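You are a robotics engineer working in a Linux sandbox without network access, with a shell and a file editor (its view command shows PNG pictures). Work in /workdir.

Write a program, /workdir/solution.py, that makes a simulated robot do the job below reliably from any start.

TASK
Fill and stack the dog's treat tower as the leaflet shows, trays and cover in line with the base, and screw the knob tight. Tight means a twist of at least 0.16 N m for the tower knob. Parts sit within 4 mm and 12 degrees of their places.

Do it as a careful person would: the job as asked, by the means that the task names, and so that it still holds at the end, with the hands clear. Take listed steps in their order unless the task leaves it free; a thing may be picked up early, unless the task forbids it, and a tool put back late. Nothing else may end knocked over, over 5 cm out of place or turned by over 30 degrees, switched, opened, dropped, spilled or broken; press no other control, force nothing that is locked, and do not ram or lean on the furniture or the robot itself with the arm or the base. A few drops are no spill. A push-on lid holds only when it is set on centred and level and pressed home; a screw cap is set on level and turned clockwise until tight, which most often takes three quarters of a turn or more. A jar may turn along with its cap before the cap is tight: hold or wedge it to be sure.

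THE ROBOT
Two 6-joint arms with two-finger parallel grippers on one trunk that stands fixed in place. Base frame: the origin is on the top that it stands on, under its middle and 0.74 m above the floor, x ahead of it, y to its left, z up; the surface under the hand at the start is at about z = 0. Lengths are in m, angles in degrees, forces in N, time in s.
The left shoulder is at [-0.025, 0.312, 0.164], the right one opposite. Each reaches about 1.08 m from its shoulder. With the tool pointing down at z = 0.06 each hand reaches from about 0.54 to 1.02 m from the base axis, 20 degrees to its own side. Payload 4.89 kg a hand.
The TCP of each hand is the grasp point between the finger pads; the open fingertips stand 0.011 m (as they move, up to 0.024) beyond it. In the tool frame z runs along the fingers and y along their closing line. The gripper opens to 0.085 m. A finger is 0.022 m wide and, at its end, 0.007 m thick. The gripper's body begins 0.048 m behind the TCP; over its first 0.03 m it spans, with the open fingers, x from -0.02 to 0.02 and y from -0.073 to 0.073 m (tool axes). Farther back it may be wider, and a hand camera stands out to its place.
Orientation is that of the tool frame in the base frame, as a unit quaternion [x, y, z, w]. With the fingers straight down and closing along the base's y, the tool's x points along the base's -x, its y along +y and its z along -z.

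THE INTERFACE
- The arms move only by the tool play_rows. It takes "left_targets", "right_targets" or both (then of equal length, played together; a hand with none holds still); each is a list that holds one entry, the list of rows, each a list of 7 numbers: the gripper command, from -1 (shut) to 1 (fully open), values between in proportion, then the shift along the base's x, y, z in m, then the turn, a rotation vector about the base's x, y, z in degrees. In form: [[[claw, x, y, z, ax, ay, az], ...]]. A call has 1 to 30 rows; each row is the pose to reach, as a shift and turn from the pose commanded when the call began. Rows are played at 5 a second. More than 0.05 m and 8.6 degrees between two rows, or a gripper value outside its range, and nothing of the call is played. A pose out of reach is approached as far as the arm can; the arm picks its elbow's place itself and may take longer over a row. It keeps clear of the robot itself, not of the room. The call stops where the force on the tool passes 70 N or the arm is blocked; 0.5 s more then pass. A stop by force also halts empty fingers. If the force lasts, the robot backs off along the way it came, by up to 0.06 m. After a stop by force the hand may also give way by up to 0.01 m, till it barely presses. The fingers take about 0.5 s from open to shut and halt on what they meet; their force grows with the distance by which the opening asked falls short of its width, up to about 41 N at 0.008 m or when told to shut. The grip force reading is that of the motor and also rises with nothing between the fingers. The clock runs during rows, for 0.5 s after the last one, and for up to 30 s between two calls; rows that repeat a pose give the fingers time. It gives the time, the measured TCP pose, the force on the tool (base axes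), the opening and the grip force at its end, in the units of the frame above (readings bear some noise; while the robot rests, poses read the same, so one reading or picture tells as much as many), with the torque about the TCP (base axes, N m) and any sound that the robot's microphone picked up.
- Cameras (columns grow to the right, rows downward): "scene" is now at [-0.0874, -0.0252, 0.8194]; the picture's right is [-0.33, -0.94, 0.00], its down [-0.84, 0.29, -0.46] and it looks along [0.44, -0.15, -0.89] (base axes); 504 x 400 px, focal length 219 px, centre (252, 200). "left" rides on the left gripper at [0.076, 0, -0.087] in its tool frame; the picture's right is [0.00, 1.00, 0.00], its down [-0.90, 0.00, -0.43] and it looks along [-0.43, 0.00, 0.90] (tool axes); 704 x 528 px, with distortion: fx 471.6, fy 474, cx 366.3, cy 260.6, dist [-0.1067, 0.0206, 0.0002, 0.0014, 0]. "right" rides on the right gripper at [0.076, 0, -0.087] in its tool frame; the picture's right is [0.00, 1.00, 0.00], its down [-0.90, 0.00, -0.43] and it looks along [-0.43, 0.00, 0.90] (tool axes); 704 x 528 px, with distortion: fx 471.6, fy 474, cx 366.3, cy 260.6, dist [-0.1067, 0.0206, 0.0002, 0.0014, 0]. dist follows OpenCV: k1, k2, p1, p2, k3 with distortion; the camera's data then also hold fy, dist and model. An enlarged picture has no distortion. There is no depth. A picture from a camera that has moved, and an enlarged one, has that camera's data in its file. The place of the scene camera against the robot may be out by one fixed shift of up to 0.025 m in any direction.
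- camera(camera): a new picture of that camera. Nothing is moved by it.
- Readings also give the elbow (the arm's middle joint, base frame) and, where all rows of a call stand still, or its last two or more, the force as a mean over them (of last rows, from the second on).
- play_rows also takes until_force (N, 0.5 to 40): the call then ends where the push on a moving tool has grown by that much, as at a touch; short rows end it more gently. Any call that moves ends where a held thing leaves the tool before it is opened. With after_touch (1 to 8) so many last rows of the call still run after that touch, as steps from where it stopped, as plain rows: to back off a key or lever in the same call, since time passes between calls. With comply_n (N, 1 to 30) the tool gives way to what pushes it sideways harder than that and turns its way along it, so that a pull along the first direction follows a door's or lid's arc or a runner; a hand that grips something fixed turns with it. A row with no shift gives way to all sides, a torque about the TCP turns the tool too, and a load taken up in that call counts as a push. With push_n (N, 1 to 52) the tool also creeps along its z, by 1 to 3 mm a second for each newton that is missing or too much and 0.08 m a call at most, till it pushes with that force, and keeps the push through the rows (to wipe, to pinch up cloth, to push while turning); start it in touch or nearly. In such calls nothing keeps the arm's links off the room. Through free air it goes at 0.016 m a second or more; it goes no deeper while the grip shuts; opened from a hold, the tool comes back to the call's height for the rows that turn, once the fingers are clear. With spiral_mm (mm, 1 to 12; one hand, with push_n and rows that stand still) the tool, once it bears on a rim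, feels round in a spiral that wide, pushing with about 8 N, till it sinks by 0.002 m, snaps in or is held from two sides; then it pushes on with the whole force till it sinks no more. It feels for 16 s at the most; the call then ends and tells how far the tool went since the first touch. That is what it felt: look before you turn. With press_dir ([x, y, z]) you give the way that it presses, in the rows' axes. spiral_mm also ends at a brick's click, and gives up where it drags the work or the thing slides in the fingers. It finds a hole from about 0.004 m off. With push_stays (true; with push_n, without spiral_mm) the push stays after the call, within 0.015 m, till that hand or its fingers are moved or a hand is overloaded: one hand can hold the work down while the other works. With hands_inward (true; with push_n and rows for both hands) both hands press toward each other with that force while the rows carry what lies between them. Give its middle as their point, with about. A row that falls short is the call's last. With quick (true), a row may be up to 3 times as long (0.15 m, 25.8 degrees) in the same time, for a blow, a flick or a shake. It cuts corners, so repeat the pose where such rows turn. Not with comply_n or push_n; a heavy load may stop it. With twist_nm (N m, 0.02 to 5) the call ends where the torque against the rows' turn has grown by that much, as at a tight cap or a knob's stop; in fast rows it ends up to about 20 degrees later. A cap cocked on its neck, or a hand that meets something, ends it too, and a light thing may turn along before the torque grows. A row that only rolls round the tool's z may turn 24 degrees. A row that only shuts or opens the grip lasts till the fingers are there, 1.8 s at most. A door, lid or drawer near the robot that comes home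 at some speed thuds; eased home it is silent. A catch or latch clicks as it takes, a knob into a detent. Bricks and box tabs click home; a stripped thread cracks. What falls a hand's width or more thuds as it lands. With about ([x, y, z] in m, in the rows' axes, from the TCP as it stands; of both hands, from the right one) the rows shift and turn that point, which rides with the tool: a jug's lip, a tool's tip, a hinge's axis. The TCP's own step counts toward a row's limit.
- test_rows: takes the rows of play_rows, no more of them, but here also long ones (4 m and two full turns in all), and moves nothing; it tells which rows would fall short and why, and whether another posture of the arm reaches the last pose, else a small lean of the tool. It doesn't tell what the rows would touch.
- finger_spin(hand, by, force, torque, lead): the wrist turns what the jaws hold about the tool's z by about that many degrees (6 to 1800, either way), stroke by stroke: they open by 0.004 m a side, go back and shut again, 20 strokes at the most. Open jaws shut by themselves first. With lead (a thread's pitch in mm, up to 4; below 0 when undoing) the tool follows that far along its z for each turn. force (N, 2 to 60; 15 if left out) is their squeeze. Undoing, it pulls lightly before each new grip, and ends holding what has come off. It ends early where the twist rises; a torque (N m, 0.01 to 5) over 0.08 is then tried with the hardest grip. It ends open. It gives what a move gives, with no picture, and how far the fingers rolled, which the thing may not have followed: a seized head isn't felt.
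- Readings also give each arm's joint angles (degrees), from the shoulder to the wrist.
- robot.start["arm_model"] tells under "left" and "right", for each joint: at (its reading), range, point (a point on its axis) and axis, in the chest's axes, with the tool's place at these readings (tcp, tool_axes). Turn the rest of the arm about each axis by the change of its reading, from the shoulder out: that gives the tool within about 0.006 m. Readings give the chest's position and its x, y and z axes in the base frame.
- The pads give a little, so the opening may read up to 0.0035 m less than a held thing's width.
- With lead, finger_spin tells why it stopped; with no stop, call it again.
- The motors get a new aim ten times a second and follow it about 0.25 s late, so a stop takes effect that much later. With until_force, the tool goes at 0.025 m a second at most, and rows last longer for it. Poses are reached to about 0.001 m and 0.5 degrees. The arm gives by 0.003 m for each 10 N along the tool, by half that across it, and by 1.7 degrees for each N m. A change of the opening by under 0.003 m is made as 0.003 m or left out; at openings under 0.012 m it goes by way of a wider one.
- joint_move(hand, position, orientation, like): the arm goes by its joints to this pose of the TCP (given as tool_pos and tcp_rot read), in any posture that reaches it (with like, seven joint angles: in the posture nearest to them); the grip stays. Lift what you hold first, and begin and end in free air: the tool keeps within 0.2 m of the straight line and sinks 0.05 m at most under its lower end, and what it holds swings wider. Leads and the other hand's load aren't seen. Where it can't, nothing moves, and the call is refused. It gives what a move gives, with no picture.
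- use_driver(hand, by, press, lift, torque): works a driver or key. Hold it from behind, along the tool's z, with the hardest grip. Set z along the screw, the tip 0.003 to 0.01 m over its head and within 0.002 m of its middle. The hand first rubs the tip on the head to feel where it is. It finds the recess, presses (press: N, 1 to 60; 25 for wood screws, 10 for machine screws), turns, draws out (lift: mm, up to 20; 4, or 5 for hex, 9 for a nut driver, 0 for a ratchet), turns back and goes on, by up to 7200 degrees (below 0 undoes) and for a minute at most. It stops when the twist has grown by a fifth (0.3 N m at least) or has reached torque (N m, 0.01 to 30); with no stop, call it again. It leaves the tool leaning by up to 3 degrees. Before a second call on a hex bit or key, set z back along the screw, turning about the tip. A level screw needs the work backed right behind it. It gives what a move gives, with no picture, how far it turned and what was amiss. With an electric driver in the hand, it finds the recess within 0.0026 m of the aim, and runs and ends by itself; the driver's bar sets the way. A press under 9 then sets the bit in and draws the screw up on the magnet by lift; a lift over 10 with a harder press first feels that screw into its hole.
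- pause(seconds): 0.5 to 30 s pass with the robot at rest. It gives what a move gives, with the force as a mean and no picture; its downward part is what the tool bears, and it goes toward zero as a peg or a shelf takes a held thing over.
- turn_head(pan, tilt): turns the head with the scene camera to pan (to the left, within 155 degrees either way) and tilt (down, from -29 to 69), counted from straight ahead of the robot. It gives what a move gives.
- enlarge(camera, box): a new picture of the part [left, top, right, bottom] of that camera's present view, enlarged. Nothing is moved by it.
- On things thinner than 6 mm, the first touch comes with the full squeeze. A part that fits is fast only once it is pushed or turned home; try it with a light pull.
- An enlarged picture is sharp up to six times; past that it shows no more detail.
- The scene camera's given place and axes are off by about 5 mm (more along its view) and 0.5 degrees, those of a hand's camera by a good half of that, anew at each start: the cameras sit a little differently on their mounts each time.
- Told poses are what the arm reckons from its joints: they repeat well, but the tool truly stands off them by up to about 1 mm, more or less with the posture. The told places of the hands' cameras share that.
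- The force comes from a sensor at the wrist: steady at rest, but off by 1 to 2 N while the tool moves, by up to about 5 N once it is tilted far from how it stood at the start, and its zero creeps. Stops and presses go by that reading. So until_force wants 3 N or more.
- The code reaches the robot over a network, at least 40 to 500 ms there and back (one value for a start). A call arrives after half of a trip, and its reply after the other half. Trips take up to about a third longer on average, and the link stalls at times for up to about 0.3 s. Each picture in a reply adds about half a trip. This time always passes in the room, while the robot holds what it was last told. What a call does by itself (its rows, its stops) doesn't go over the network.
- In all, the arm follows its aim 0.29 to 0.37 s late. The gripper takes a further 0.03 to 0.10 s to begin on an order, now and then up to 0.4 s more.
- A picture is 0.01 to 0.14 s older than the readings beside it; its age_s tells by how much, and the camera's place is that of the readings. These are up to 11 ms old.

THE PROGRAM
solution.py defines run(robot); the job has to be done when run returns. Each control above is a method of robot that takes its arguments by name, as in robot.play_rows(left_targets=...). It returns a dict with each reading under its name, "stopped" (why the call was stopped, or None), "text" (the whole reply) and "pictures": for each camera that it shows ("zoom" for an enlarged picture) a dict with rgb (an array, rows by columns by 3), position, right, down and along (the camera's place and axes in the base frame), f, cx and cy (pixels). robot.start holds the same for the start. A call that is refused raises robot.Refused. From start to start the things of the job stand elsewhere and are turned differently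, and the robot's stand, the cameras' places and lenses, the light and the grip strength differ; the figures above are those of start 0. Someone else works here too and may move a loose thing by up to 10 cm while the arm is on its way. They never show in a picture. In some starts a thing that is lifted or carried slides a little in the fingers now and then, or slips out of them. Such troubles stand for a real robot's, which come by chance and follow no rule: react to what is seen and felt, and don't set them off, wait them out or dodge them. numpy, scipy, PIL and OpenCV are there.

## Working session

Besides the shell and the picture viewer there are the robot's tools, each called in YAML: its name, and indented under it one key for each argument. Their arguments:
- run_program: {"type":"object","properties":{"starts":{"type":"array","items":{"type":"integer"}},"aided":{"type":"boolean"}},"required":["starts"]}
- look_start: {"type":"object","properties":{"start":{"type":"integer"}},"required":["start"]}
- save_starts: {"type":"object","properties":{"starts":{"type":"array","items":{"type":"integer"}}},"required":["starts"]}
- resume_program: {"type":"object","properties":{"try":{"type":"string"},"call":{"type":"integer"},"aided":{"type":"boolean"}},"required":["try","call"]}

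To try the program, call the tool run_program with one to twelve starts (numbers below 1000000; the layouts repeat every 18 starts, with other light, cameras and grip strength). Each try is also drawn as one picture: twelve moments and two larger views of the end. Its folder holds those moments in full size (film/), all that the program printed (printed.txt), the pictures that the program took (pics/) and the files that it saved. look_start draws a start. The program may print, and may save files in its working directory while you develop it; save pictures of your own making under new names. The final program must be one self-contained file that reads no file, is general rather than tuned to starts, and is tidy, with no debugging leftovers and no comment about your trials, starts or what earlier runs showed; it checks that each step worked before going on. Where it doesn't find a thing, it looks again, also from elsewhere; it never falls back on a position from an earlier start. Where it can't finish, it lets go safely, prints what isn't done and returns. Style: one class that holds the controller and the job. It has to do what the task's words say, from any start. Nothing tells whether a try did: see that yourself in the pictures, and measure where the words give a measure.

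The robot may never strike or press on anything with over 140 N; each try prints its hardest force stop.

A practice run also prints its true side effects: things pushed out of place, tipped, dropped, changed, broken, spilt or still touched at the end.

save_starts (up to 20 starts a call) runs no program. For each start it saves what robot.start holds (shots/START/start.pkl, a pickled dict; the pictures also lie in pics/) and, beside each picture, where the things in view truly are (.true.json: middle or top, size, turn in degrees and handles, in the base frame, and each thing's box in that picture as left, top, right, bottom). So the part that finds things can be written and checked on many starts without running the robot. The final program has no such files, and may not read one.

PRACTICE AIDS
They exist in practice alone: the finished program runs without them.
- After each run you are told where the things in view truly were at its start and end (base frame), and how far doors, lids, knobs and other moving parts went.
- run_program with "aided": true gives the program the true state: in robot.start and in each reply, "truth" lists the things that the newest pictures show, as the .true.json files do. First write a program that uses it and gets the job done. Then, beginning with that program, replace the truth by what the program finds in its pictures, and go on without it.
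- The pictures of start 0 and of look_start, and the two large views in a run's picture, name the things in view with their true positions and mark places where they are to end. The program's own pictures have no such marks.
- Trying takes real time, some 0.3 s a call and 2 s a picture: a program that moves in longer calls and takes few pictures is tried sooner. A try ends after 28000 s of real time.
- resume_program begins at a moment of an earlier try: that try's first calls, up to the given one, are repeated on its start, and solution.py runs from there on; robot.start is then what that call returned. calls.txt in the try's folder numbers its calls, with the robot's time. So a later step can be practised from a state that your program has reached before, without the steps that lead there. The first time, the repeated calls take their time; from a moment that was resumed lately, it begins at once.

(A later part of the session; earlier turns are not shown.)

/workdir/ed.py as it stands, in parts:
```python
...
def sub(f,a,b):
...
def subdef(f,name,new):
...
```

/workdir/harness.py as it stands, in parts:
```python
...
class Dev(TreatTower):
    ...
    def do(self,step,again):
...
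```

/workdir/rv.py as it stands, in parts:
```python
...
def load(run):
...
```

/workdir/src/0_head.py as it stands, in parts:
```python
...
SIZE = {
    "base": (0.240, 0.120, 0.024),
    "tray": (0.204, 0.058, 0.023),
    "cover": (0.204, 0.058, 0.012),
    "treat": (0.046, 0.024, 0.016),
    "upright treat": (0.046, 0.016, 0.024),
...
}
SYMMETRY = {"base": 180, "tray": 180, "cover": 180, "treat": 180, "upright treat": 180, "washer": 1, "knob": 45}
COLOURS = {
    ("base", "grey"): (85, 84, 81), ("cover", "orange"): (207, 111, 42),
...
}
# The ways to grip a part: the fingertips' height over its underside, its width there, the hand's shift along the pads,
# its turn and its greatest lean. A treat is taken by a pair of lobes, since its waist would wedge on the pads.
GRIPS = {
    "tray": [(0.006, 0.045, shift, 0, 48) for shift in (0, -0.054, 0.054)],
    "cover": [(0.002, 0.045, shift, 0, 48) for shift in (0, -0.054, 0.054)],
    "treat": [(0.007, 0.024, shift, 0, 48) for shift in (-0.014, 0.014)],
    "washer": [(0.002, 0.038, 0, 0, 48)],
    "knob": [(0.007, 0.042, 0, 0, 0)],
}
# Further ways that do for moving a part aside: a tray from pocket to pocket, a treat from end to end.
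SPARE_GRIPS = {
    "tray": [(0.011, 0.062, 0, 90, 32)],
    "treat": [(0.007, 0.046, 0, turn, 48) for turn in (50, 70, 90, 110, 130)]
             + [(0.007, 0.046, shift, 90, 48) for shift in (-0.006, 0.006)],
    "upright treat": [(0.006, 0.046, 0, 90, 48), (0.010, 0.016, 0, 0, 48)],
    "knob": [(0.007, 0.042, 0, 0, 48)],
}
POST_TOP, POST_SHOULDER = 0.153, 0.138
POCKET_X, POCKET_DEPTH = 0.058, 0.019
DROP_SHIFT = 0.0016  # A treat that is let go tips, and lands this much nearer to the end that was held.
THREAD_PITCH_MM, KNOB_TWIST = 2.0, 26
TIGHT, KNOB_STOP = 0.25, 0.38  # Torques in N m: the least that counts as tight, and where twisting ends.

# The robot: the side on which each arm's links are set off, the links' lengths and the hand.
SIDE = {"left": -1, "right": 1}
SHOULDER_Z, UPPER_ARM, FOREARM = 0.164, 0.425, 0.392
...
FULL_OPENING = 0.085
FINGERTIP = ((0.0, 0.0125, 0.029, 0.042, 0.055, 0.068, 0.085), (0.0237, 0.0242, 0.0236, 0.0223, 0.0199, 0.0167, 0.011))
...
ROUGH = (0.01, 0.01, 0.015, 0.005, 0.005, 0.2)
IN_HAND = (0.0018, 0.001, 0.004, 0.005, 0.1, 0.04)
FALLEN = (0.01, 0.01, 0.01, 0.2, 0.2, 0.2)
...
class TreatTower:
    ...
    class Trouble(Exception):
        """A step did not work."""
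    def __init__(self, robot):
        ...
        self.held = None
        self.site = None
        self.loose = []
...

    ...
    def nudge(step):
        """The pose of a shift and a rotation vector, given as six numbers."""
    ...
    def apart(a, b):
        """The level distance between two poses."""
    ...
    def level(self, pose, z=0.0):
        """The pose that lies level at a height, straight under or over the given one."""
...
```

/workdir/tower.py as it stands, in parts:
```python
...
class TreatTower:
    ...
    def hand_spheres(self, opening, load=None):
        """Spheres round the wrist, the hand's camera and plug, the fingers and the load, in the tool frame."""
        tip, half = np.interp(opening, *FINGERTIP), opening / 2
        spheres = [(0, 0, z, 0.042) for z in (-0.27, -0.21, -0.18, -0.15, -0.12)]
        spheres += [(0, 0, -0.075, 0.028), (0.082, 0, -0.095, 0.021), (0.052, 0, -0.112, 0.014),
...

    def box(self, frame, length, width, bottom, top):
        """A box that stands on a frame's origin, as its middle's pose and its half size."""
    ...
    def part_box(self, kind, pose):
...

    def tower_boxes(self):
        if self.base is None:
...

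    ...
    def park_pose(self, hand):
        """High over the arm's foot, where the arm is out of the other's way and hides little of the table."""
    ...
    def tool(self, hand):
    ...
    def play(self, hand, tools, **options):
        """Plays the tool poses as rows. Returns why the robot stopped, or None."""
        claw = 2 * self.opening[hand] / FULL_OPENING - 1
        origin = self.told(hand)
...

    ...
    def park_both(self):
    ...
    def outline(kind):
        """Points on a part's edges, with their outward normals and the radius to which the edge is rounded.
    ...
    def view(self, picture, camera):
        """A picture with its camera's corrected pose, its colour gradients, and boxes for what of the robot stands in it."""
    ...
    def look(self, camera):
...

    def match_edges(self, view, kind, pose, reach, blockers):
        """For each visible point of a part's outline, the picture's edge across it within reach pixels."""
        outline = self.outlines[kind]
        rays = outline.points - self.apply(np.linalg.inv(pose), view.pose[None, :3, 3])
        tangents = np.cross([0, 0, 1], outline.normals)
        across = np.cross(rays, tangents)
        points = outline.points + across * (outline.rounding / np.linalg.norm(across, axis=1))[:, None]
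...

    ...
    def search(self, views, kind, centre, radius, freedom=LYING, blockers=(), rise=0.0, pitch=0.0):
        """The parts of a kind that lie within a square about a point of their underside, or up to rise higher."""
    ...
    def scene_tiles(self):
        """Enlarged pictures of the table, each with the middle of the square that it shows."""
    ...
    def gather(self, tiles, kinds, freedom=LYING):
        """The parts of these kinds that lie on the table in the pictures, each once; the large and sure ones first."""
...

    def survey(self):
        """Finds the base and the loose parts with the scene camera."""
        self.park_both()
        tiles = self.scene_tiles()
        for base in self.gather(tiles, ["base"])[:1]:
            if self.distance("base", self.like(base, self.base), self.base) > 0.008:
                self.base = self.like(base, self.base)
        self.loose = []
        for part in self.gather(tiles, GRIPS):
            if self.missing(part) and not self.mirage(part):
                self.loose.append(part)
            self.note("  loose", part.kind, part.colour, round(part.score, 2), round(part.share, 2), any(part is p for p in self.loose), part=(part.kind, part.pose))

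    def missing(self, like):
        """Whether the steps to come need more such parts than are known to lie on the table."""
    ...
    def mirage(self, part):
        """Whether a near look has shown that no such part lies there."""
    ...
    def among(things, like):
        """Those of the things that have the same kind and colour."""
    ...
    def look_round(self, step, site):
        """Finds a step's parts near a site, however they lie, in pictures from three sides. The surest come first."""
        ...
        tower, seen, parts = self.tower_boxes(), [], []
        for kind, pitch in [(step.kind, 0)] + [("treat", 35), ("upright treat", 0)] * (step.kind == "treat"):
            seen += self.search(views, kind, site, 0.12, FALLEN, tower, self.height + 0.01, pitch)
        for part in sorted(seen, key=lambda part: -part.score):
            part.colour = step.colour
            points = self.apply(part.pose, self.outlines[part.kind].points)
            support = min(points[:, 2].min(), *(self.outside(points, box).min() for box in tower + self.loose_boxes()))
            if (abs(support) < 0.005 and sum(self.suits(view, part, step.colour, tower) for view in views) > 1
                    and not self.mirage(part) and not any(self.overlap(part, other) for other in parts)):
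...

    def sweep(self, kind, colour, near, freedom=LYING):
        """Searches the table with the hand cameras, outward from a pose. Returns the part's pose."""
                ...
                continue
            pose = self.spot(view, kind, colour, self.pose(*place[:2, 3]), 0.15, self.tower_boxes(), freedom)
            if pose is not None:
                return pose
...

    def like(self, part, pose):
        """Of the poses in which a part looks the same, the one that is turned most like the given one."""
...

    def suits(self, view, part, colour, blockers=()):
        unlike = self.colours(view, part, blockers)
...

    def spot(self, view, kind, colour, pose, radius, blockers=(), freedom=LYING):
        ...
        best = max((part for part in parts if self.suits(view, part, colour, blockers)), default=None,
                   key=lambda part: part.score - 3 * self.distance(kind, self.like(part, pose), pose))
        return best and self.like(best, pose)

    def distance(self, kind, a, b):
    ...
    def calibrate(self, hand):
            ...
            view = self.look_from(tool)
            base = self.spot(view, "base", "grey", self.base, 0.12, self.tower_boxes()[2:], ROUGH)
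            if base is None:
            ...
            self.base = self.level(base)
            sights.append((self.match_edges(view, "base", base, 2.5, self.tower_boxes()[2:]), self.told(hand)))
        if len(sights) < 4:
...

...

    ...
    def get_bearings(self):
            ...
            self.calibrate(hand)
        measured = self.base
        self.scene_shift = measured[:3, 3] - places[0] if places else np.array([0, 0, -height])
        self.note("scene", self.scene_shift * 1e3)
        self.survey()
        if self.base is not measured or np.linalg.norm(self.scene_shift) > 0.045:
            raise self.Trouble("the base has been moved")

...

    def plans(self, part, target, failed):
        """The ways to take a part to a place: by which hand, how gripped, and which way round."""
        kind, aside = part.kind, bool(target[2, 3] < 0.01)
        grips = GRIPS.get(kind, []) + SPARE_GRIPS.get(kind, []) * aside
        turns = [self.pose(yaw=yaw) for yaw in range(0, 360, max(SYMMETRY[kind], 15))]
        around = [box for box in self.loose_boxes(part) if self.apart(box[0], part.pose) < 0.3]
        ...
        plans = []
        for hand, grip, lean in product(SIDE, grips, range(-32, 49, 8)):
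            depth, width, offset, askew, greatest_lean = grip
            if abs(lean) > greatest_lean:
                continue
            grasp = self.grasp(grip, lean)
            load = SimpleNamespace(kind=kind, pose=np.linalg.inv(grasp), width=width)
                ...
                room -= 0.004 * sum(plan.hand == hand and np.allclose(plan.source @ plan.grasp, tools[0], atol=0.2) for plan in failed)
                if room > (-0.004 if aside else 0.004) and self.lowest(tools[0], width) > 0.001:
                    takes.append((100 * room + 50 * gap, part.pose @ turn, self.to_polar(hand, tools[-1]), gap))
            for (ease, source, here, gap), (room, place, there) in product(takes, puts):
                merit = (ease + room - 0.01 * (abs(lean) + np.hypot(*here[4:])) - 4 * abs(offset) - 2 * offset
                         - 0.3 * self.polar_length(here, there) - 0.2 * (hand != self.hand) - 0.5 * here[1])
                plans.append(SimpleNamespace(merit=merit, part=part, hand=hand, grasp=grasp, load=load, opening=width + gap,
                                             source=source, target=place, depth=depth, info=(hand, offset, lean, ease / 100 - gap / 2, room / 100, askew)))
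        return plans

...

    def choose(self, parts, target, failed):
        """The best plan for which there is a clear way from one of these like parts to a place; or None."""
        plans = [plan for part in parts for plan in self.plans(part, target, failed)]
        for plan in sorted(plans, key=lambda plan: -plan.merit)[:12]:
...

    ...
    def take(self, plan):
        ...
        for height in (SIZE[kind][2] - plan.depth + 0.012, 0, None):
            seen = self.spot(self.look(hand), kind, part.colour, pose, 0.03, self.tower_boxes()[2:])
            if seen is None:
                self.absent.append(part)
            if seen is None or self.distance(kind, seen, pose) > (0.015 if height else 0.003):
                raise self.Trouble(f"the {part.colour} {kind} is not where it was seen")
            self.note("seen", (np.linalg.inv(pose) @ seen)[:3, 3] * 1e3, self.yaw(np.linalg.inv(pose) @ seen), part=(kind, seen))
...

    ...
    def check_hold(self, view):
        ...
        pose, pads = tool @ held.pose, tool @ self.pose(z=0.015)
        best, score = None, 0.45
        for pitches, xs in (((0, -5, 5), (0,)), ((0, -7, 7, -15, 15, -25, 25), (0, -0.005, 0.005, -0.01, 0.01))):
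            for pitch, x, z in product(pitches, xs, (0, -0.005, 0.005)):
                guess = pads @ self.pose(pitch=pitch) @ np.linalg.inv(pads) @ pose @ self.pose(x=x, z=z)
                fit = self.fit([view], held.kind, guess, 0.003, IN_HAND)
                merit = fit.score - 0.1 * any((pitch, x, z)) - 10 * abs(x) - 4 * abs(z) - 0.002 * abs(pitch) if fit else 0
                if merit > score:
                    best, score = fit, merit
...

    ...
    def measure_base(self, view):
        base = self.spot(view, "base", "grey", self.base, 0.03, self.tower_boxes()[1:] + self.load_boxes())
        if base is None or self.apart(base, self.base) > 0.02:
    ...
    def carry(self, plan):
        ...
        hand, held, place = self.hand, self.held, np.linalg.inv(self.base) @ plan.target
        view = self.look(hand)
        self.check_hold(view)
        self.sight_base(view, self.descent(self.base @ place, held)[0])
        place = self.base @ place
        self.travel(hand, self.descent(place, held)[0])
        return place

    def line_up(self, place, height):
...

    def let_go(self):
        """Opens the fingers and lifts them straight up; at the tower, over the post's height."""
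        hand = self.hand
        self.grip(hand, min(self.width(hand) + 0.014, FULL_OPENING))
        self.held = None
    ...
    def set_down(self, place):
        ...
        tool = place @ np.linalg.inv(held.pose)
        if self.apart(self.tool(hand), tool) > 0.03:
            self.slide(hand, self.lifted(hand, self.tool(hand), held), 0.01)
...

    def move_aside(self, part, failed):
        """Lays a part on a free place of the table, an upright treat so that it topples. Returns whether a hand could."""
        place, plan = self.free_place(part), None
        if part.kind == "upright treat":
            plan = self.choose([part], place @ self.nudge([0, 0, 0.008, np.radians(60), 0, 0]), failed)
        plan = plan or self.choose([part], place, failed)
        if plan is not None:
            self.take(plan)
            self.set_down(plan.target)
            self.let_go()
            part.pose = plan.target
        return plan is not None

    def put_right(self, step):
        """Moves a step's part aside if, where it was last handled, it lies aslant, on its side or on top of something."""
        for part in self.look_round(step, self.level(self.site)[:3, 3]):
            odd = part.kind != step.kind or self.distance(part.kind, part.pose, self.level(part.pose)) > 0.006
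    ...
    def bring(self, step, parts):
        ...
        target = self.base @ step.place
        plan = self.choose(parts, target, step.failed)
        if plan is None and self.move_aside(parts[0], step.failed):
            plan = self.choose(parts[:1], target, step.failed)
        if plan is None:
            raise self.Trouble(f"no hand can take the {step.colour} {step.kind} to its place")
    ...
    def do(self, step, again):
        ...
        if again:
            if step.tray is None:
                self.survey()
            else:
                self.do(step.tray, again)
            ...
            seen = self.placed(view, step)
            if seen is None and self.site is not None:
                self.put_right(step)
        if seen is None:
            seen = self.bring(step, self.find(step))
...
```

```bash
cd /workdir && cp -r src src_030 && cat > e.py <<'EOF'
from ed import *
import re
f='src/0_head.py'
s=open(f).read()
a=s.index('SYMMETRY = '); b=s.index('COLOURS = ')
s=s[:a]+'''SYMMETRY = {kind: {"washer": 1, "knob": 45}.get(kind, 180) for kind in SIZE if kind != "leaflet"}
'''+s[b:]
a=s.index('# The ways to grip a part'); b=s.index('POST_TOP, POST_SHOULDER =')
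s=s[:a]+'''# The ways to grip a part: the fingertips' height over its underside, its width there, the hand's shift along the pads,
# its turn and its leans. A treat is taken by a pair of lobes, since its waist would wedge on the pads.
LEANS = range(-32, 49, 8)
GRIPS = {
    "tray": [(0.006, 0.045, shift, 0, LEANS) for shift in (0, -0.054, 0.054)],
    "cover": [(0.002, 0.045, shift, 0, LEANS) for shift in (0, -0.054, 0.054)],
    "treat": [(0.007, 0.024, shift, 0, LEANS) for shift in (-0.014, 0.014)],
    "washer": [(0.002, 0.038, 0, 0, LEANS)],
    "knob": [(0.007, 0.042, 0, 0, [0])],
}
# Further ways that do for moving a part aside, such as a tray from pocket to pocket and a treat from end to end.
SPARE_GRIPS = {
    "tray": [(0.011, 0.062, 0, 90, range(-32, 33, 8))],
    "upturned tray": [(0.004, 0.045, shift, 0, LEANS) for shift in (0, 0.054)],
    "treat": [(0.007, 0.046, 0, turn, LEANS) for turn in (50, 70, 90, 110, 130)]
             + [(0.007, 0.046, shift, 90, LEANS) for shift in (-0.006, 0.006)],
    "upright treat": [(0.010, 0.016, 0, 0, LEANS)],
    "knob": [(0.007, 0.042, 0, 0, LEANS)],
}
# For a part that lies the wrong way up: the shift and turn from which it topples on to a place, and the grip for that.
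TOPPLE = {
    "upturned tray": ((0.08, 0, 0.102, 0, -2.0, 0), (0.004, 0.045, 0.054, 0, (40, 48))),
    "upright treat": ((0, 0, 0.008, 1.05, 0, 0), (0.006, 0.046, 0, 90, LEANS)),
}
'''+s[b:]
open(f,'w').write(s)
sub(f,'''    "cover": (0.204, 0.058, 0.012),
''','''    "upturned tray": (0.204, 0.058, 0.023),
    "cover": (0.204, 0.058, 0.012),
''')
f='src/1_arm.py'
subdef(f,'tower_boxes','''
    def tower_boxes(self, base=None):
        """The base, the stack, and the post's two parts."""
        base = self.base if base is None else base
        if base is None:
            return []
        return [self.part_box("base", base), self.box(base, *SIZE["tray"][:2], 0, self.height),
                self.box(base, 0.020, 0.020, 0, POST_SHOULDER), self.box(base, 0.012, 0.012, 0, POST_TOP)]
''')
f='src/2_move.py'
sub(f,"claw = 2 * self.opening[hand] / FULL_OPENING - 1","claw = min(2 * self.opening[hand] / FULL_OPENING - 1, 1)")
f='src/3_see.py'
sub(f,'''        outline = self.outlines[kind]
        rays = outline.points''','''        outline = self.outlines[kind]
        if kind == "base":
            blockers = [*blockers, *self.tower_boxes(pose)[1:]]
        rays = outline.points''')
f='src/4_find.py'
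subdef(f,'survey','''
    def survey(self):
        """Finds the loose parts with the scene camera, and returns its pictures."""
        self.park_both()
        self.loose, tiles = [], self.scene_tiles()
        for part in self.gather(tiles, GRIPS):
            if self.missing(part) and not self.mirage(part):
                self.loose.append(part)
            self.note("  loose", part.kind, part.colour, round(part.score, 2), round(part.share, 2), any(part is p for p in self.loose), part=(part.kind, part.pose))
        return tiles
''')
sub(f,'''        measured = self.base
        self.scene_shift = measured[:3, 3] - places[0]''','''        self.scene_shift = self.base[:3, 3] - places[0]''')
sub(f,'''        self.survey()
        if self.base is not measured or np.linalg.norm(self.scene_shift) > 0.045:
''','''        bases = self.gather(self.survey(), ["base"])
        if np.linalg.norm(self.scene_shift) > 0.045 or (bases and self.apart(bases[0].pose, self.base) > 0.008):
''')
sub(f,'''            pose = self.spot(view, kind, colour, self.pose(*place[:2, 3]), 0.15, self.tower_boxes(), freedom)
''','''            blockers = [] if kind == "base" else self.tower_boxes()
            pose = self.spot(view, kind, colour, self.pose(*place[:2, 3], 0, self.yaw(near)), 0.15, blockers, freedom)
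''')
sub(f,"part.score - 3 * self.distance(kind, self.like(part, pose), pose))","part.score - 3 * min(self.distance(kind, self.like(part, pose), pose), 0.05))")
sub(f,'''self.base, 0.12, self.tower_boxes()[2:], ROUGH)''','''self.base, 0.12, freedom=ROUGH)''')
sub(f,'''"base", base, 2.5, self.tower_boxes()[2:]), self.told''','''"base", base, 2.5), self.told''')
sub('src/3_see.py',"def match_edges(self, view, kind, pose, reach, blockers):","def match_edges(self, view, kind, pose, reach, blockers=()):")
sub(f,'''        for kind, pitch in [(step.kind, 0)] + [("treat", 35), ("upright treat", 0)] * (step.kind == "treat"):
''','''        shapes = {"treat": (("treat", 0), ("treat", 35), ("upright treat", 0)), "tray": (("upturned tray", 0),)}
        for kind, pitch in shapes.get(step.kind, ((step.kind, 0),)):
''')
sub(f,'''            part.colour = step.colour
''','''            part.colour = step.colour
            if step.kind == "tray" and any(self.pockets_show(view, part.pose) for view in views):
                part.kind = "tray"
''')
sub(f,'''    def suits(self''','''    def pockets_show(self, view, pose):
        """Whether a tray in this pose lies the right way up."""
        edges = self.match_edges(view, "tray", pose, 3)
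        if edges is None:
            return False
        pockets = np.all(np.abs(np.abs(edges.points[:, :2]) - (POCKET_X, 0)) < (0.03, 0.02), 1)
        return edges.weights[pockets].sum() > 0.4 * pockets.sum()

    def suits(self''')
f='src/5_handle.py'
sub(f,'''    def plans(self, part, target, failed):
        """The ways to take a part to a place: by which hand, how gripped, and which way round."""
        kind, aside = part.kind, bool(target[2, 3] < 0.01)
        grips = GRIPS.get(kind, []) + SPARE_GRIPS.get(kind, []) * aside
''','''    def plans(self, part, target, grips, failed):
        """The ways to take a part to a place: by which hand, how gripped, and which way round."""
        kind, least = part.kind, 0.004 if self.apart(target, self.base) < 0.1 else -0.004
''')
sub(f,'''        for hand, grip, lean in product(SIDE, grips, range(-32, 49, 8)):
            depth, width, offset, askew, greatest_lean = grip
            if abs(lean) > greatest_lean:
                continue
''','''        for hand, (grip, lean) in product(SIDE, [(grip, lean) for grip in grips for lean in grip[-1]]):
            depth, width, offset = grip[:3]
''')
sub(f,"if room > (-0.004 if aside else 0.004) and","if room > least and")
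sub(f,"0.01 * (abs(lean) + np.hypot(*here[4:]))","0.01 * (np.hypot(*here[4:]) + np.hypot(*there[4:]))")
sub(f,"room / 100, askew)","room / 100, grip[3])")
sub(f,'''    def choose(self, parts, target, failed):''','''    def choose(self, parts, target, grips, failed):''')
sub(f,"self.plans(part, target, failed)]","self.plans(part, target, grips, failed)]")
sub(f,'''            seen = self.spot(self.look(hand), kind, part.colour, pose, 0.03, self.tower_boxes()[2:])
            if seen is None:
                self.absent.append(part)
            if seen is None or self.distance(kind, seen, pose) > (0.015 if height else 0.003):
''','''            view = self.look(hand)
            seen = self.spot(view, kind, part.colour, pose, 0.03, self.tower_boxes()[2:])
            if seen is None or (kind == "tray" and pose is plan.source and not self.pockets_show(view, seen)):
                self.absent.append(part)
                raise self.Trouble(f"no {part.colour} {kind} lies where one was seen")
            if self.distance(kind, seen, pose) > (0.015 if height else 0.003):
''')
sub(f,'''        best, score = None, 0.45
        for pitches, xs in (((0, -5, 5), (0,)), ((0, -7, 7, -15, 15, -25, 25), (0, -0.005, 0.005, -0.01, 0.01))):
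            for pitch, x, z in product(pitches, xs, (0, -0.005, 0.005)):
                guess = pads @ self.pose(pitch=pitch) @ np.linalg.inv(pads) @ pose @ self.pose(x=x, z=z)
                fit = self.fit([view], held.kind, guess, 0.003, IN_HAND)
                merit = fit.score - 0.1 * any((pitch, x, z)) - 10 * abs(x) - 4 * abs(z) - 0.002 * abs(pitch) if fit else 0
''','''        best, score = None, 0.33 if held.kind == "knob" else 0.45  # The knob's near rim hardly shows against its wall.
        for pitches, xs in (((0, -5, 5), (0,)), ((0, -7, 7, -15, 15, -25, 25), (0, -0.005, 0.005, -0.01, 0.01))):
            for yaw, pitch, x, z in product((0, -7, 7) if held.kind == "treat" else (0,), pitches, xs, (0, -0.005, 0.005)):
                guess = pads @ self.pose(yaw=yaw, pitch=pitch) @ np.linalg.inv(pads) @ pose @ self.pose(x=x, z=z)
                fit = self.fit([view], held.kind, guess, 0.003, IN_HAND)
                merit = fit.score - 0.1 * any((yaw, pitch, x, z)) - 10 * abs(x) - 4 * abs(z) - 0.002 * abs(pitch) if fit else 0
''')
sub(f,'''self.base, 0.03, self.tower_boxes()[1:] + self.load_boxes())''','''self.base, 0.03, self.load_boxes())''')
sub(f,"def let_go(self):","def let_go(self, by=0.014):")
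sub(f,"self.grip(hand, min(self.width(hand) + 0.014, FULL_OPENING))","self.grip(hand, self.width(hand) + by)")
sub(f,"if self.apart(self.tool(hand), tool) > 0.03:","if not np.allclose(self.tool(hand)[:2], tool[:2], atol=0.03):")
sub('src/1_arm.py',"tip, half = np.interp(opening, *FINGERTIP), opening / 2\n        spheres","tip, half = np.interp(opening, *FINGERTIP), min(opening, FULL_OPENING) / 2\n        spheres")
f='src/6_job.py'
subdef(f,'move_aside','''
    def move_aside(self, part, failed):
        """Lays a part on a free place of the table, the right way up if that can be done. Returns whether it is moved."""
        place = self.free_place(part)
        ways = [(place, GRIPS.get(part.kind, []) + SPARE_GRIPS.get(part.kind, []))]
        if part.kind in TOPPLE:
            tilt, grip = TOPPLE[part.kind]
            ways = [(place @ self.pose(yaw=yaw) @ self.nudge(tilt), [grip]) for yaw in (0, 180)] + ways
        plan = next(filter(None, (self.choose([part], target, grips, failed) for target, grips in ways)), None)
        if plan is not None:
            self.take(plan)
            self.set_down(plan.target)
            self.let_go(0.03)
            part.pose = plan.target
        return plan is not None
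''')
sub(f,'''        plan = self.choose(parts, target, step.failed)
        if plan is None and self.move_aside(parts[0], step.failed):
            plan = self.choose(parts[:1], target, step.failed)
''','''        plan = self.choose(parts, target, GRIPS[step.kind], step.failed)
        if plan is None and self.move_aside(parts[0], step.failed):
            plan = self.choose(parts[:1], target, GRIPS[step.kind], step.failed)
''')
sub(f,'''            if step.tray is None:
                self.survey()
''','''            if step.tray is None:
                self.base = self.level(self.sweep("base", "grey", self.base))
''')
sub(f,'''            if seen is None and self.site is not None:
                self.put_right(step)
''','''            if seen is None:
                self.survey()
                self.put_right(step)
''')
sub(f,'''self.look_round(step, self.level(self.site)[:3, 3]):''','''self.look_round(step, self.level(self.site)[:3, 3]):''')
sub('src/0_head.py',"self.site = None","self.site = self.pose()")
EOF
python3 e.py && ./build.sh && python3 - <<'EOF'
from rv import *
import tower,time
np.set_printoptions(precision=0,suppress=True,linewidth=200)
for run,n in (('030_start1010',317),('030_start1006',297)):
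    T,S=load(run); T.outlines={k:T.outline(k) for k in SYMMETRY}; T.held=None; T.hand='left'
    for h in SIDE: T.rest[h]=T.park_pose(h)
    T.note=lambda *w,part=None: print('   ',*[tuple(round(float(y),3) if not isinstance(y,str) else y for y in x) if isinstance(x,tuple) else x for x in w])
    if run.endswith('10'): ns=[s['n'] for s in S if 307<s['n']<=314 and s['camera']!='scene']; site=np.array([.474,-.051,0]); col='teal'; T.base=[s for s in S if s['n']==317][0]['base']
    else: ns=[s['n'] for s in S if 315<s['n']<=330 and s['camera']!='scene']; site=np.array([.186,.178,0]); col='yellow'
    print(ns); V=[view(T,[s for s in S if s['n']==k][0]) for k in ns[-3:]] if run.endswith('10') else [view(T,[s for s in S if s['n']==k][0]) for k in ns[1:4]]
    t0=time.process_time()
    ps=T.search(V,'upturned tray',site,0.12,FALLEN,T.tower_boxes(),T.height+0.01)
    print(time.process_time()-t0)
    for p in ps:
        p.colour=col; print(round(p.score,2),p.pose[:3,3]*1e3,[T.pockets_show(v,p.pose) for v in V],[T.suits(v,p,col) for v in V])
    p=max(ps,key=lambda p:p.score)
    T.loose=[q for q in T.loose if q.colour!=col]
    place=T.free_place(p); tilt,grip=TOPPLE[p.kind]; print(place[:2,3]*1e3,T.yaw(place))
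    for yaw in (0,180): print(yaw,len(T.plans(p,place@T.pose(yaw=yaw)@T.nudge(tilt),[grip],[]))); T.choose([p],place@T.pose(yaw=yaw)@T.nudge(tilt),[grip],[])
    T.choose([p],place,SPARE_GRIPS[p.kind],[])
EOF
```

```text
[310, 312, 314]
10.914497997
0.87 [ 515. -136.    0.] [np.False_, np.False_, np.False_] [np.True_, np.True_, np.True_]
[245. 130.] 0.0
0 7
    plan teal upturned tray ('left', 0.054, 40.0, 0.003, 0.01, 0.0) [325. 130. 102.]
180 5
    plan teal upturned tray ('right', 0.054, 48.0, 0.003, 0.016, 0.0) [165. 130. 102.]
    plan teal upturned tray ('left', 0.054, 0.0, 0.004, 0.016, 0.0) [245. 130.   0.]
[317, 320, 322, 324, 326, 328, 330]
6.651377717999999
0.89 [200. 288.  15.] [np.False_, np.False_, np.False_] [np.True_, np.True_, np.True_]
[470. -60.] 89.99999999999999
0 9
    plan yellow upturned tray ('left', 0.054, 48.0, 0.007, 0.016, 0.0) [470.  20. 102.]
180 12
    plan yellow upturned tray ('left', 0.054, 40.0, 0.008, 0.016, 0.0) [ 470. -140.  102.]
    plan yellow upturned tray ('right', 0.0, 0.0, 0.02, 0.016, 0.0) [470. -60.   0.]
```

```bash
cd /workdir && cat > exp4.py <<'EOF'
import sys; sys.path.insert(0,'/workdir')
import harness
from harness import *
def build(T):
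    R=T.robot; S=int(os.getcwd().split('start')[-1])
    trays=[s for s in T.todo if s.kind=='tray']; cols=[s.colour for s in trays]
    for i in range(2):
        st=trays[i]; st.colour=cols[(S+2*i)%4]
        for j in range(2,4): trays[j].colour=[c for c in cols if c not in (cols[S%4],cols[(S+2)%4])][j-2]
    for st in trays[:2]:
        T.height=st.place[2,3]+SIZE['tray'][2]
        part=T.among(T.loose,st)[0]
        for k in range(2):
            try:
                part.kind='upturned tray'; T.move_aside(part,[]); T.loose.append(part); T.look(T.hand)
                T.note('FLIPPED',part.pose[:3,3]*1e3,[(t['centre'],t['yaw'],t['tilt']) for t in R.truth if st.colour in t['name'] and 'tray' in t['name']])
                if part.pose[2,3]>0.05: break
            except (T.Trouble,R.Refused) as e:
                T.note('TROUBLE0',e); T.withdraw(); break
        T.survey()
        T.persist(lambda again:T.do(st,again)); T.todo.remove(st)
        T.note('DONE',[(t['centre'],t['yaw'],t['tilt']) for t in R.truth if st.colour in t['name'] and 'tray' in t['name']])
    T.todo=[]
harness.Dev.build=build
EOF
cp exp4.py solution.py
```

```text
(no output)
```

run_program:
  starts: [73,74,75,76,79,80,82,85]
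  aided: true

```text
start 73: the program ran to its end; ended at 864 s after 331 calls; force stops 0; side effects: none; picture: runs/031_start73/film.png
truly, at the start (base frame, m): tower base middle [0.261, -0.03, 0.077], turned -85.0 degrees; blue swing tray middle [0.305, -0.275, 0.012], turned -88.0 degrees; beige bone treat middle [0.112, -0.07, 0.008], turned -165.0 degrees; beige bone treat middle [0.134, 0.011, 0.008], turned -51.0 degrees; yellow swing tray middle [0.073, 0.228, 0.012], turned -141.0 degrees; red bone treat middle [0.398, -0.304, 0.008], turned -138.0 degrees; red bone treat middle [0.381, -0.389, 0.008], turned 35.0 degrees; purple swing tray middle [0.213, -0.304, 0.012], turned -86.0 degrees; green bone treat middle [0.512, -0.371, 0.008], turned 139.0 degrees; teal swing tray middle [0.267, 0.276, 0.012], turned -86.0 degrees; brown bone treat middle [0.471, -0.166, 0.008], turned 141.0 degrees; brown bone treat middle [0.388, -0.076, 0.008], turned 114.0 degrees; orange tower cover middle [0.519, 0.313, 0.006], turned -16.0 degrees; thick washer middle [0.401, -0.228, 0.005], turned -162.0 degrees; tower knob middle [0.396, 0.054, 0.014], turned -170.0 degrees; leaflet middle [0.609, 0.0, 0.133], turned -90.0 degrees
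truly, at the end (base frame, m): tower base middle [0.261, -0.03, 0.077], turned -85.0 degrees; blue swing tray middle [0.305, -0.275, 0.012], turned -88.0 degrees; beige bone treat middle [0.112, -0.07, 0.008], turned -165.0 degrees; beige bone treat middle [0.134, 0.011, 0.008], turned -51.0 degrees; yellow swing tray middle [0.261, -0.031, 0.036], turned -85.0 degrees; red bone treat middle [0.398, -0.304, 0.008], turned -138.0 degrees; red bone treat middle [0.381, -0.389, 0.008], turned 35.0 degrees; purple swing tray middle [0.213, -0.304, 0.012], turned -86.0 degrees; green bone treat middle [0.268, -0.461, 0.008], turned -131.0 degrees; green bone treat middle [0.512, -0.371, 0.008], turned 139.0 degrees; teal swing tray middle [0.261, -0.031, 0.059], turned -85.0 degrees; brown bone treat middle [0.471, -0.166, 0.008], turned 141.0 degrees; brown bone treat middle [0.388, -0.076, 0.008], turned 114.0 degrees; orange tower cover middle [0.519, 0.313, 0.006], turned -16.0 degrees; thick washer middle [0.401, -0.228, 0.005], turned -162.0 degrees; tower knob middle [0.396, 0.054, 0.014], turned -170.0 degrees
The tower is filled and stacked, and its knob is tight.

start 74: the program ran to its end; ended at 430 s after 188 calls; force stops 0; side effects: none; picture: runs/031_start74/film.png
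truly, at the start (base frame, m): tower base middle [0.322, -0.061, 0.077], turned -92.0 degrees; blue swing tray middle [0.349, -0.324, 0.012], turned -84.0 degrees; beige bone treat middle [0.667, -0.288, 0.008], turned 164.0 degrees; beige bone treat middle [0.48, -0.081, 0.008], turned 25.0 degrees; yellow swing tray middle [0.102, 0.201, 0.012], turned -107.0 degrees; red bone treat middle [0.082, -0.184, 0.008], turned 104.0 degrees; red bone treat middle [0.536, -0.238, 0.008], turned 10.0 degrees; purple swing tray middle [0.261, -0.344, 0.012], turned -92.0 degrees; green bone treat middle [0.155, -0.188, 0.008], turned 141.0 degrees; green bone treat middle [0.442, -0.235, 0.008], turned -115.0 degrees; teal swing tray middle [0.317, 0.233, 0.012], turned -107.0 degrees; brown bone treat middle [0.473, -0.168, 0.008], turned -109.0 degrees; brown bone treat middle [0.396, -0.534, 0.008], turned 62.0 degrees; orange tower cover middle [0.436, 0.222, 0.006], turned -97.0 degrees; thick washer middle [0.18, 0.014, 0.005], turned 122.0 degrees; tower knob middle [0.488, 0.023, 0.014], turned -149.0 degrees
truly, at the end (base frame, m): tower base middle [0.322, -0.061, 0.077], turned -92.0 degrees; blue swing tray middle [0.321, -0.061, 0.059], turned -92.0 degrees; beige bone treat middle [0.667, -0.288, 0.008], turned 164.0 degrees; beige bone treat middle [0.48, -0.081, 0.008], turned 25.0 degrees; yellow swing tray middle [0.102, 0.201, 0.012], turned -107.0 degrees; red bone treat middle [0.082, -0.184, 0.008], turned 104.0 degrees; red bone treat middle [0.536, -0.238, 0.008], turned 10.0 degrees; purple swing tray middle [0.323, -0.06, 0.036], turned -92.0 degrees; green bone treat middle [0.155, -0.188, 0.008], turned 141.0 degrees; green bone treat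 middle [0.442, -0.235, 0.008], turned -115.0 degrees; teal swing tray middle [0.317, 0.233, 0.012], turned -107.0 degrees; brown bone treat middle [0.473, -0.168, 0.008], turned -109.0 degrees; brown bone treat middle [0.396, -0.534, 0.008], turned 62.0 degrees; orange tower cover middle [0.436, 0.222, 0.006], turned -97.0 degrees; thick washer middle [0.18, 0.014, 0.005], turned 122.0 degrees; tower knob middle [0.488, 0.023, 0.014], turned -149.0 degrees
The tower is filled and stacked, and its knob is tight.

start 75: the program ran to its end; ended at 626 s after 251 calls; force stops 0; side effects: none; picture: runs/031_start75/film.png
truly, at the start (base frame, m): tower base middle [0.184, -0.122, 0.077], turned 171.0 degrees; blue swing tray middle [0.342, -0.469, 0.012], turned -94.0 degrees; beige bone treat middle [0.364, -0.301, 0.008], turned -14.0 degrees; yellow swing tray middle [0.143, 0.091, 0.012], turned -87.0 degrees; red bone treat middle [0.462, -0.13, 0.008], turned -5.0 degrees; red bone treat middle [0.508, -0.455, 0.008], turned 87.0 degrees; purple swing tray middle [0.244, -0.428, 0.012], turned -88.0 degrees; green bone treat middle [0.448, -0.325, 0.008], turned -179.0 degrees; green bone treat middle [0.365, -0.18, 0.008], turned 89.0 degrees; teal swing tray middle [0.331, 0.118, 0.012], turned -96.0 degrees; brown bone treat middle [0.416, -0.475, 0.008], turned -115.0 degrees; brown bone treat middle [0.509, -0.571, 0.008], turned 86.0 degrees; orange tower cover middle [0.471, 0.144, 0.006], turned -97.0 degrees; thick washer middle [0.425, -0.018, 0.005], turned 43.0 degrees; tower knob middle [0.388, -0.097, 0.014], turned 116.0 degrees; leaflet middle [0.647, -0.027, 0.133], turned -88.0 degrees
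truly, at the end (base frame, m): tower base middle [0.184, -0.122, 0.077], turned 171.0 degrees; blue swing tray middle [0.342, -0.469, 0.012], turned -94.0 degrees; beige bone treat middle [0.169, -0.303, 0.008], turned 9.0 degrees; beige bone treat middle [0.364, -0.301, 0.008], turned -14.0 degrees; yellow swing tray middle [0.185, -0.122, 0.059], turned -9.0 degrees; red bone treat middle [0.462, -0.13, 0.008], turned -5.0 degrees; red bone treat middle [0.508, -0.455, 0.008], turned 87.0 degrees; purple swing tray middle [0.244, -0.428, 0.012], turned -88.0 degrees; green bone treat middle [0.448, -0.325, 0.008], turned -179.0 degrees; green bone treat middle [0.365, -0.18, 0.008], turned 89.0 degrees; teal swing tray middle [0.184, -0.123, 0.036], turned -9.0 degrees; brown bone treat middle [0.416, -0.475, 0.008], turned -115.0 degrees; brown bone treat middle [0.509, -0.571, 0.008], turned 86.0 degrees; orange tower cover middle [0.471, 0.144, 0.006], turned -97.0 degrees; thick washer middle [0.425, -0.018, 0.005], turned 43.0 degrees; tower knob middle [0.388, -0.097, 0.014], turned 116.0 degrees
The tower is filled and stacked, and its knob is tight.

start 76: the program ran to its end; ended at 830 s after 342 calls; force stops 0; side effects: none; picture: runs/031_start76/film.png
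truly, at the start (base frame, m): tower base middle [0.34, 0.05, 0.077], turned -98.0 degrees; blue swing tray middle [0.396, -0.229, 0.012], turned -69.0 degrees; beige bone treat middle [0.517, 0.014, 0.008], turned -61.0 degrees; beige bone treat middle [0.275, 0.231, 0.008], turned 179.0 degrees; yellow swing tray middle [0.098, 0.174, 0.012], turned 78.0 degrees; red bone treat middle [0.507, -0.068, 0.008], turned -38.0 degrees; red bone treat middle [0.59, -0.244, 0.008], turned 21.0 degrees; purple swing tray middle [0.229, -0.228, 0.012], turned -116.0 degrees; green bone treat middle [0.579, -0.124, 0.008], turned 175.0 degrees; green bone treat middle [0.483, -0.387, 0.008], turned 136.0 degrees; teal swing tray middle [0.252, 0.368, 0.012], turned -89.0 degrees; brown bone treat middle [0.624, -0.183, 0.008], turned 16.0 degrees; brown bone treat middle [0.409, -0.401, 0.008], turned 27.0 degrees; orange tower cover middle [0.473, 0.295, 0.006], turned -128.0 degrees; thick washer middle [0.223, 0.143, 0.005], turned -75.0 degrees; tower knob middle [0.188, -0.03, 0.014], turned 44.0 degrees
truly, at the end (base frame, m): tower base middle [0.34, 0.05, 0.077], turned -98.0 degrees; blue swing tray middle [0.34, 0.05, 0.036], turned 82.0 degrees; beige bone treat middle [0.517, 0.014, 0.008], turned -61.0 degrees; beige bone treat middle [0.275, 0.231, 0.008], turned 179.0 degrees; yellow swing tray middle [0.098, 0.174, 0.012], turned 78.0 degrees; red bone treat middle [0.507, -0.068, 0.008], turned -38.0 degrees; red bone treat middle [0.601, -0.248, 0.008], turned 31.0 degrees; purple swing tray middle [0.34, 0.051, 0.059], turned -98.0 degrees; green bone treat middle [0.579, -0.124, 0.008], turned 175.0 degrees; green bone treat middle [0.483, -0.387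, 0.008], turned 136.0 degrees; teal swing tray middle [0.252, 0.368, 0.012], turned -89.0 degrees; brown bone treat middle [0.634, -0.182, 0.008], turned 14.0 degrees; brown bone treat middle [0.409, -0.401, 0.008], turned 27.0 degrees; orange tower cover middle [0.473, 0.295, 0.006], turned -128.0 degrees; thick washer middle [0.223, 0.143, 0.005], turned -75.0 degrees; tower knob middle [0.188, -0.03, 0.014], turned 44.0 degrees
The tower is filled and stacked, and its knob is tight.

start 79: the program ran to its end; ended at 494 s after 190 calls; force stops 0; side effects: none; picture: runs/031_start79/film.png
truly, at the start (base frame, m): tower base middle [0.333, 0.122, 0.077], turned -92.0 degrees; blue swing tray middle [0.371, -0.152, 0.012], turned -82.0 degrees; beige bone treat middle [0.222, 0.065, 0.008], turned -90.0 degrees; beige bone treat middle [0.161, -0.039, 0.008], turned -121.0 degrees; yellow swing tray middle [0.183, 0.301, 0.012], turned 68.0 degrees; red bone treat middle [0.286, -0.222, 0.008], turned -121.0 degrees; red bone treat middle [0.572, -0.09, 0.008], turned 85.0 degrees; purple swing tray middle [0.486, -0.308, 0.012], turned -3.0 degrees; green bone treat middle [0.459, -0.166, 0.008], turned 21.0 degrees; green bone treat middle [0.468, -0.225, 0.008], turned -140.0 degrees; teal swing tray middle [0.339, 0.38, 0.012], turned -85.0 degrees; brown bone treat middle [0.266, -0.108, 0.008], turned 24.0 degrees; brown bone treat middle [0.492, 0.056, 0.008], turned -36.0 degrees; orange tower cover middle [0.566, 0.47, 0.006], turned -172.0 degrees; thick washer middle [0.465, 0.242, 0.005], turned -180.0 degrees; tower knob middle [0.522, 0.135, 0.014], turned -68.0 degrees
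truly, at the end (base frame, m): tower base middle [0.333, 0.122, 0.077], turned -92.0 degrees; blue swing tray middle [0.371, -0.152, 0.012], turned -82.0 degrees; beige bone treat middle [0.222, 0.065, 0.008], turned -90.0 degrees; beige bone treat middle [0.161, -0.039, 0.008], turned -121.0 degrees; yellow swing tray middle [0.333, 0.123, 0.059], turned 88.0 degrees; red bone treat middle [0.286, -0.222, 0.008], turned -121.0 degrees; red bone treat middle [0.572, -0.09, 0.008], turned 85.0 degrees; purple swing tray middle [0.486, -0.308, 0.012], turned -3.0 degrees; green bone treat middle [0.459, -0.166, 0.008], turned 21.0 degrees; green bone treat middle [0.468, -0.225, 0.008], turned -140.0 degrees; teal swing tray middle [0.333, 0.123, 0.036], turned -91.0 degrees; brown bone treat middle [0.266, -0.108, 0.008], turned 24.0 degrees; brown bone treat middle [0.492, 0.056, 0.008], turned -36.0 degrees; orange tower cover middle [0.566, 0.47, 0.006], turned -172.0 degrees; thick washer middle [0.465, 0.242, 0.005], turned -180.0 degrees; tower knob middle [0.522, 0.135, 0.014], turned -68.0 degrees
The tower is filled and stacked, and its knob is tight.

start 80: the program ran to its end; ended at 486 s after 191 calls; force stops 0; side effects: none; picture: runs/031_start80/film.png
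truly, at the start (base frame, m): tower base middle [0.312, -0.121, 0.077], turned -85.0 degrees; blue swing tray middle [0.341, -0.432, 0.012], turned -77.0 degrees; beige bone treat middle [0.456, -0.489, 0.008], turned -178.0 degrees; beige bone treat middle [0.49, -0.07, 0.008], turned 94.0 degrees; yellow swing tray middle [0.105, 0.164, 0.012], turned -72.0 degrees; red bone treat middle [0.558, -0.634, 0.008], turned 45.0 degrees; red bone treat middle [0.347, -0.287, 0.008], turned -168.0 degrees; purple swing tray middle [0.184, -0.533, 0.012], turned 74.0 degrees; green bone treat middle [0.606, -0.507, 0.008], turned -180.0 degrees; green bone treat middle [0.464, -0.427, 0.008], turned -175.0 degrees; teal swing tray middle [0.279, 0.13, 0.012], turned -79.0 degrees; brown bone treat middle [0.455, -0.546, 0.008], turned -41.0 degrees; brown bone treat middle [0.208, -0.321, 0.008], turned 109.0 degrees; orange tower cover middle [0.453, 0.253, 0.006], turned -145.0 degrees; thick washer middle [0.431, -0.076, 0.005], turned 173.0 degrees; tower knob middle [0.453, -0.142, 0.014], turned -69.0 degrees
truly, at the end (base frame, m): tower base middle [0.312, -0.121, 0.077], turned -85.0 degrees; blue swing tray middle [0.313, -0.121, 0.036], turned -85.0 degrees; beige bone treat middle [0.456, -0.489, 0.008], turned -178.0 degrees; beige bone treat middle [0.49, -0.07, 0.008], turned 94.0 degrees; yellow swing tray middle [0.105, 0.164, 0.012], turned -72.0 degrees; red bone treat middle [0.558, -0.634, 0.008], turned 45.0 degrees; red bone treat middle [0.347, -0.287, 0.008], turned -168.0 degrees; purple swing tray middle [0.313, -0.121, 0.059], turned 95.0 degrees; green bone treat middle [0.606, -0.507, 0.008], turned -180.0 degrees; green bone treat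 middle [0.464, -0.427, 0.008], turned -175.0 degrees; teal swing tray middle [0.279, 0.13, 0.012], turned -79.0 degrees; brown bone treat middle [0.455, -0.546, 0.008], turned -41.0 degrees; brown bone treat middle [0.208, -0.321, 0.008], turned 109.0 degrees; orange tower cover middle [0.453, 0.253, 0.006], turned -145.0 degrees; thick washer middle [0.431, -0.076, 0.005], turned 173.0 degrees; tower knob middle [0.453, -0.142, 0.014], turned -69.0 degrees
The tower is filled and stacked, and its knob is tight.

start 82: the program ran to its end; ended at 1003 s after 421 calls; force stops 0; side effects: none; picture: runs/031_start82/film.png
truly, at the start (base frame, m): tower base middle [0.219, -0.095, 0.077], turned -166.0 degrees; blue swing tray middle [0.438, -0.332, 0.012], turned -98.0 degrees; beige bone treat middle [0.522, -0.078, 0.008], turned 178.0 degrees; yellow swing tray middle [0.124, 0.171, 0.012], turned -90.0 degrees; red bone treat middle [0.453, -0.154, 0.008], turned -66.0 degrees; red bone treat middle [0.467, -0.538, 0.008], turned -65.0 degrees; purple swing tray middle [0.218, -0.448, 0.012], turned -108.0 degrees; green bone treat middle [0.585, -0.566, 0.008], turned 32.0 degrees; green bone treat middle [0.525, -0.206, 0.008], turned -66.0 degrees; teal swing tray middle [0.292, 0.119, 0.012], turned -83.0 degrees; brown bone treat middle [0.309, -0.253, 0.008], turned 37.0 degrees; brown bone treat middle [0.525, -0.433, 0.008], turned 178.0 degrees; orange tower cover middle [0.484, 0.216, 0.006], turned -40.0 degrees; thick washer middle [0.438, -0.07, 0.005], turned -179.0 degrees; tower knob middle [0.237, -0.257, 0.014], turned -52.0 degrees; leaflet middle [0.673, -0.175, 0.133], turned -92.0 degrees
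truly, at the end (base frame, m): tower base middle [0.219, -0.095, 0.077], turned -166.0 degrees; blue swing tray middle [0.219, -0.096, 0.059], turned -166.0 degrees; beige bone treat middle [0.344, -0.593, 0.008], turned 49.0 degrees; beige bone treat middle [0.522, -0.078, 0.008], turned 178.0 degrees; yellow swing tray middle [0.124, 0.171, 0.012], turned -90.0 degrees; red bone treat middle [0.453, -0.154, 0.008], turned -66.0 degrees; red bone treat middle [0.467, -0.538, 0.008], turned -65.0 degrees; purple swing tray middle [0.219, -0.096, 0.036], turned -166.0 degrees; green bone treat middle [0.585, -0.566, 0.008], turned 32.0 degrees; green bone treat middle [0.525, -0.206, 0.008], turned -66.0 degrees; teal swing tray middle [0.292, 0.119, 0.012], turned -83.0 degrees; brown bone treat middle [0.309, -0.253, 0.008], turned 37.0 degrees; brown bone treat middle [0.525, -0.433, 0.008], turned 178.0 degrees; orange tower cover middle [0.484, 0.22, 0.006], turned -42.0 degrees; thick washer middle [0.438, -0.07, 0.005], turned -179.0 degrees; tower knob middle [0.237, -0.257, 0.014], turned -52.0 degrees
The tower is filled and stacked, and its knob is tight.

start 85: the program ran to its end; ended at 217 s after 92 calls; force stops 1, the hardest at 457 N; side effects: pressed on the robot itself with the arm or base; picture: runs/031_start85/film.png
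truly, at the start (base frame, m): tower base middle [0.316, -0.051, 0.077], turned -97.0 degrees; blue swing tray middle [0.36, -0.34, 0.012], turned -93.0 degrees; beige bone treat middle [0.47, -0.214, 0.008], turned 68.0 degrees; beige bone treat middle [0.443, -0.12, 0.008], turned 24.0 degrees; yellow swing tray middle [0.145, 0.197, 0.012], turned -162.0 degrees; red bone treat middle [0.456, -0.047, 0.008], turned -31.0 degrees; red bone treat middle [0.415, -0.49, 0.008], turned -115.0 degrees; purple swing tray middle [0.116, -0.185, 0.012], turned 117.0 degrees; green bone treat middle [0.46, -0.317, 0.008], turned 96.0 degrees; green bone treat middle [0.53, -0.344, 0.008], turned -177.0 degrees; teal swing tray middle [0.326, 0.337, 0.012], turned 94.0 degrees; brown bone treat middle [0.481, -0.43, 0.008], turned -147.0 degrees; brown bone treat middle [0.62, -0.399, 0.008], turned 115.0 degrees; orange tower cover middle [0.455, 0.204, 0.006], turned 76.0 degrees; thick washer middle [0.487, 0.027, 0.005], turned -153.0 degrees; tower knob middle [0.259, -0.249, 0.014], turned 26.0 degrees
truly, at the end (base frame, m): tower base middle [0.316, -0.051, 0.077], turned -97.0 degrees; blue swing tray middle [0.36, -0.34, 0.012], turned -93.0 degrees; beige bone treat middle [0.47, -0.214, 0.008], turned 68.0 degrees; beige bone treat middle [0.443, -0.12, 0.008], turned 24.0 degrees; yellow swing tray middle [0.311, 0.13, 0.018], turned 0.0 degrees; red bone treat middle [0.456, -0.047, 0.008], turned -31.0 degrees; red bone treat middle [0.415, -0.49, 0.008], turned -115.0 degrees; purple swing tray middle [0.116, -0.185, 0.012], turned 117.0 degrees; green bone treat middle [0.46, -0.317, 0.008], turned 96.0 degrees; green bone treat middle [0.53, -0.344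, 0.008], turned -177.0 degrees; teal swing tray middle [0.326, 0.337, 0.012], turned 94.0 degrees; brown bone treat middle [0.481, -0.43, 0.008], turned -147.0 degrees; brown bone treat middle [0.62, -0.399, 0.008], turned 115.0 degrees; orange tower cover middle [0.456, 0.204, 0.006], turned 77.0 degrees; thick washer middle [0.487, 0.027, 0.005], turned -153.0 degrees; tower knob middle [0.259, -0.249, 0.014], turned 26.0 degrees
Stopped because the left hand didn't get there (stopped in row 2 (left hand): the arm was blocked (arm near the robot's body); the commanded pose is now the measured one).
Not done: yellow tray, beige treat, beige treat, teal tray, red treat, red treat, blue tray, green treat, green treat, purple tray, brown treat, brown treat, orange cover, white washer, red knob
```

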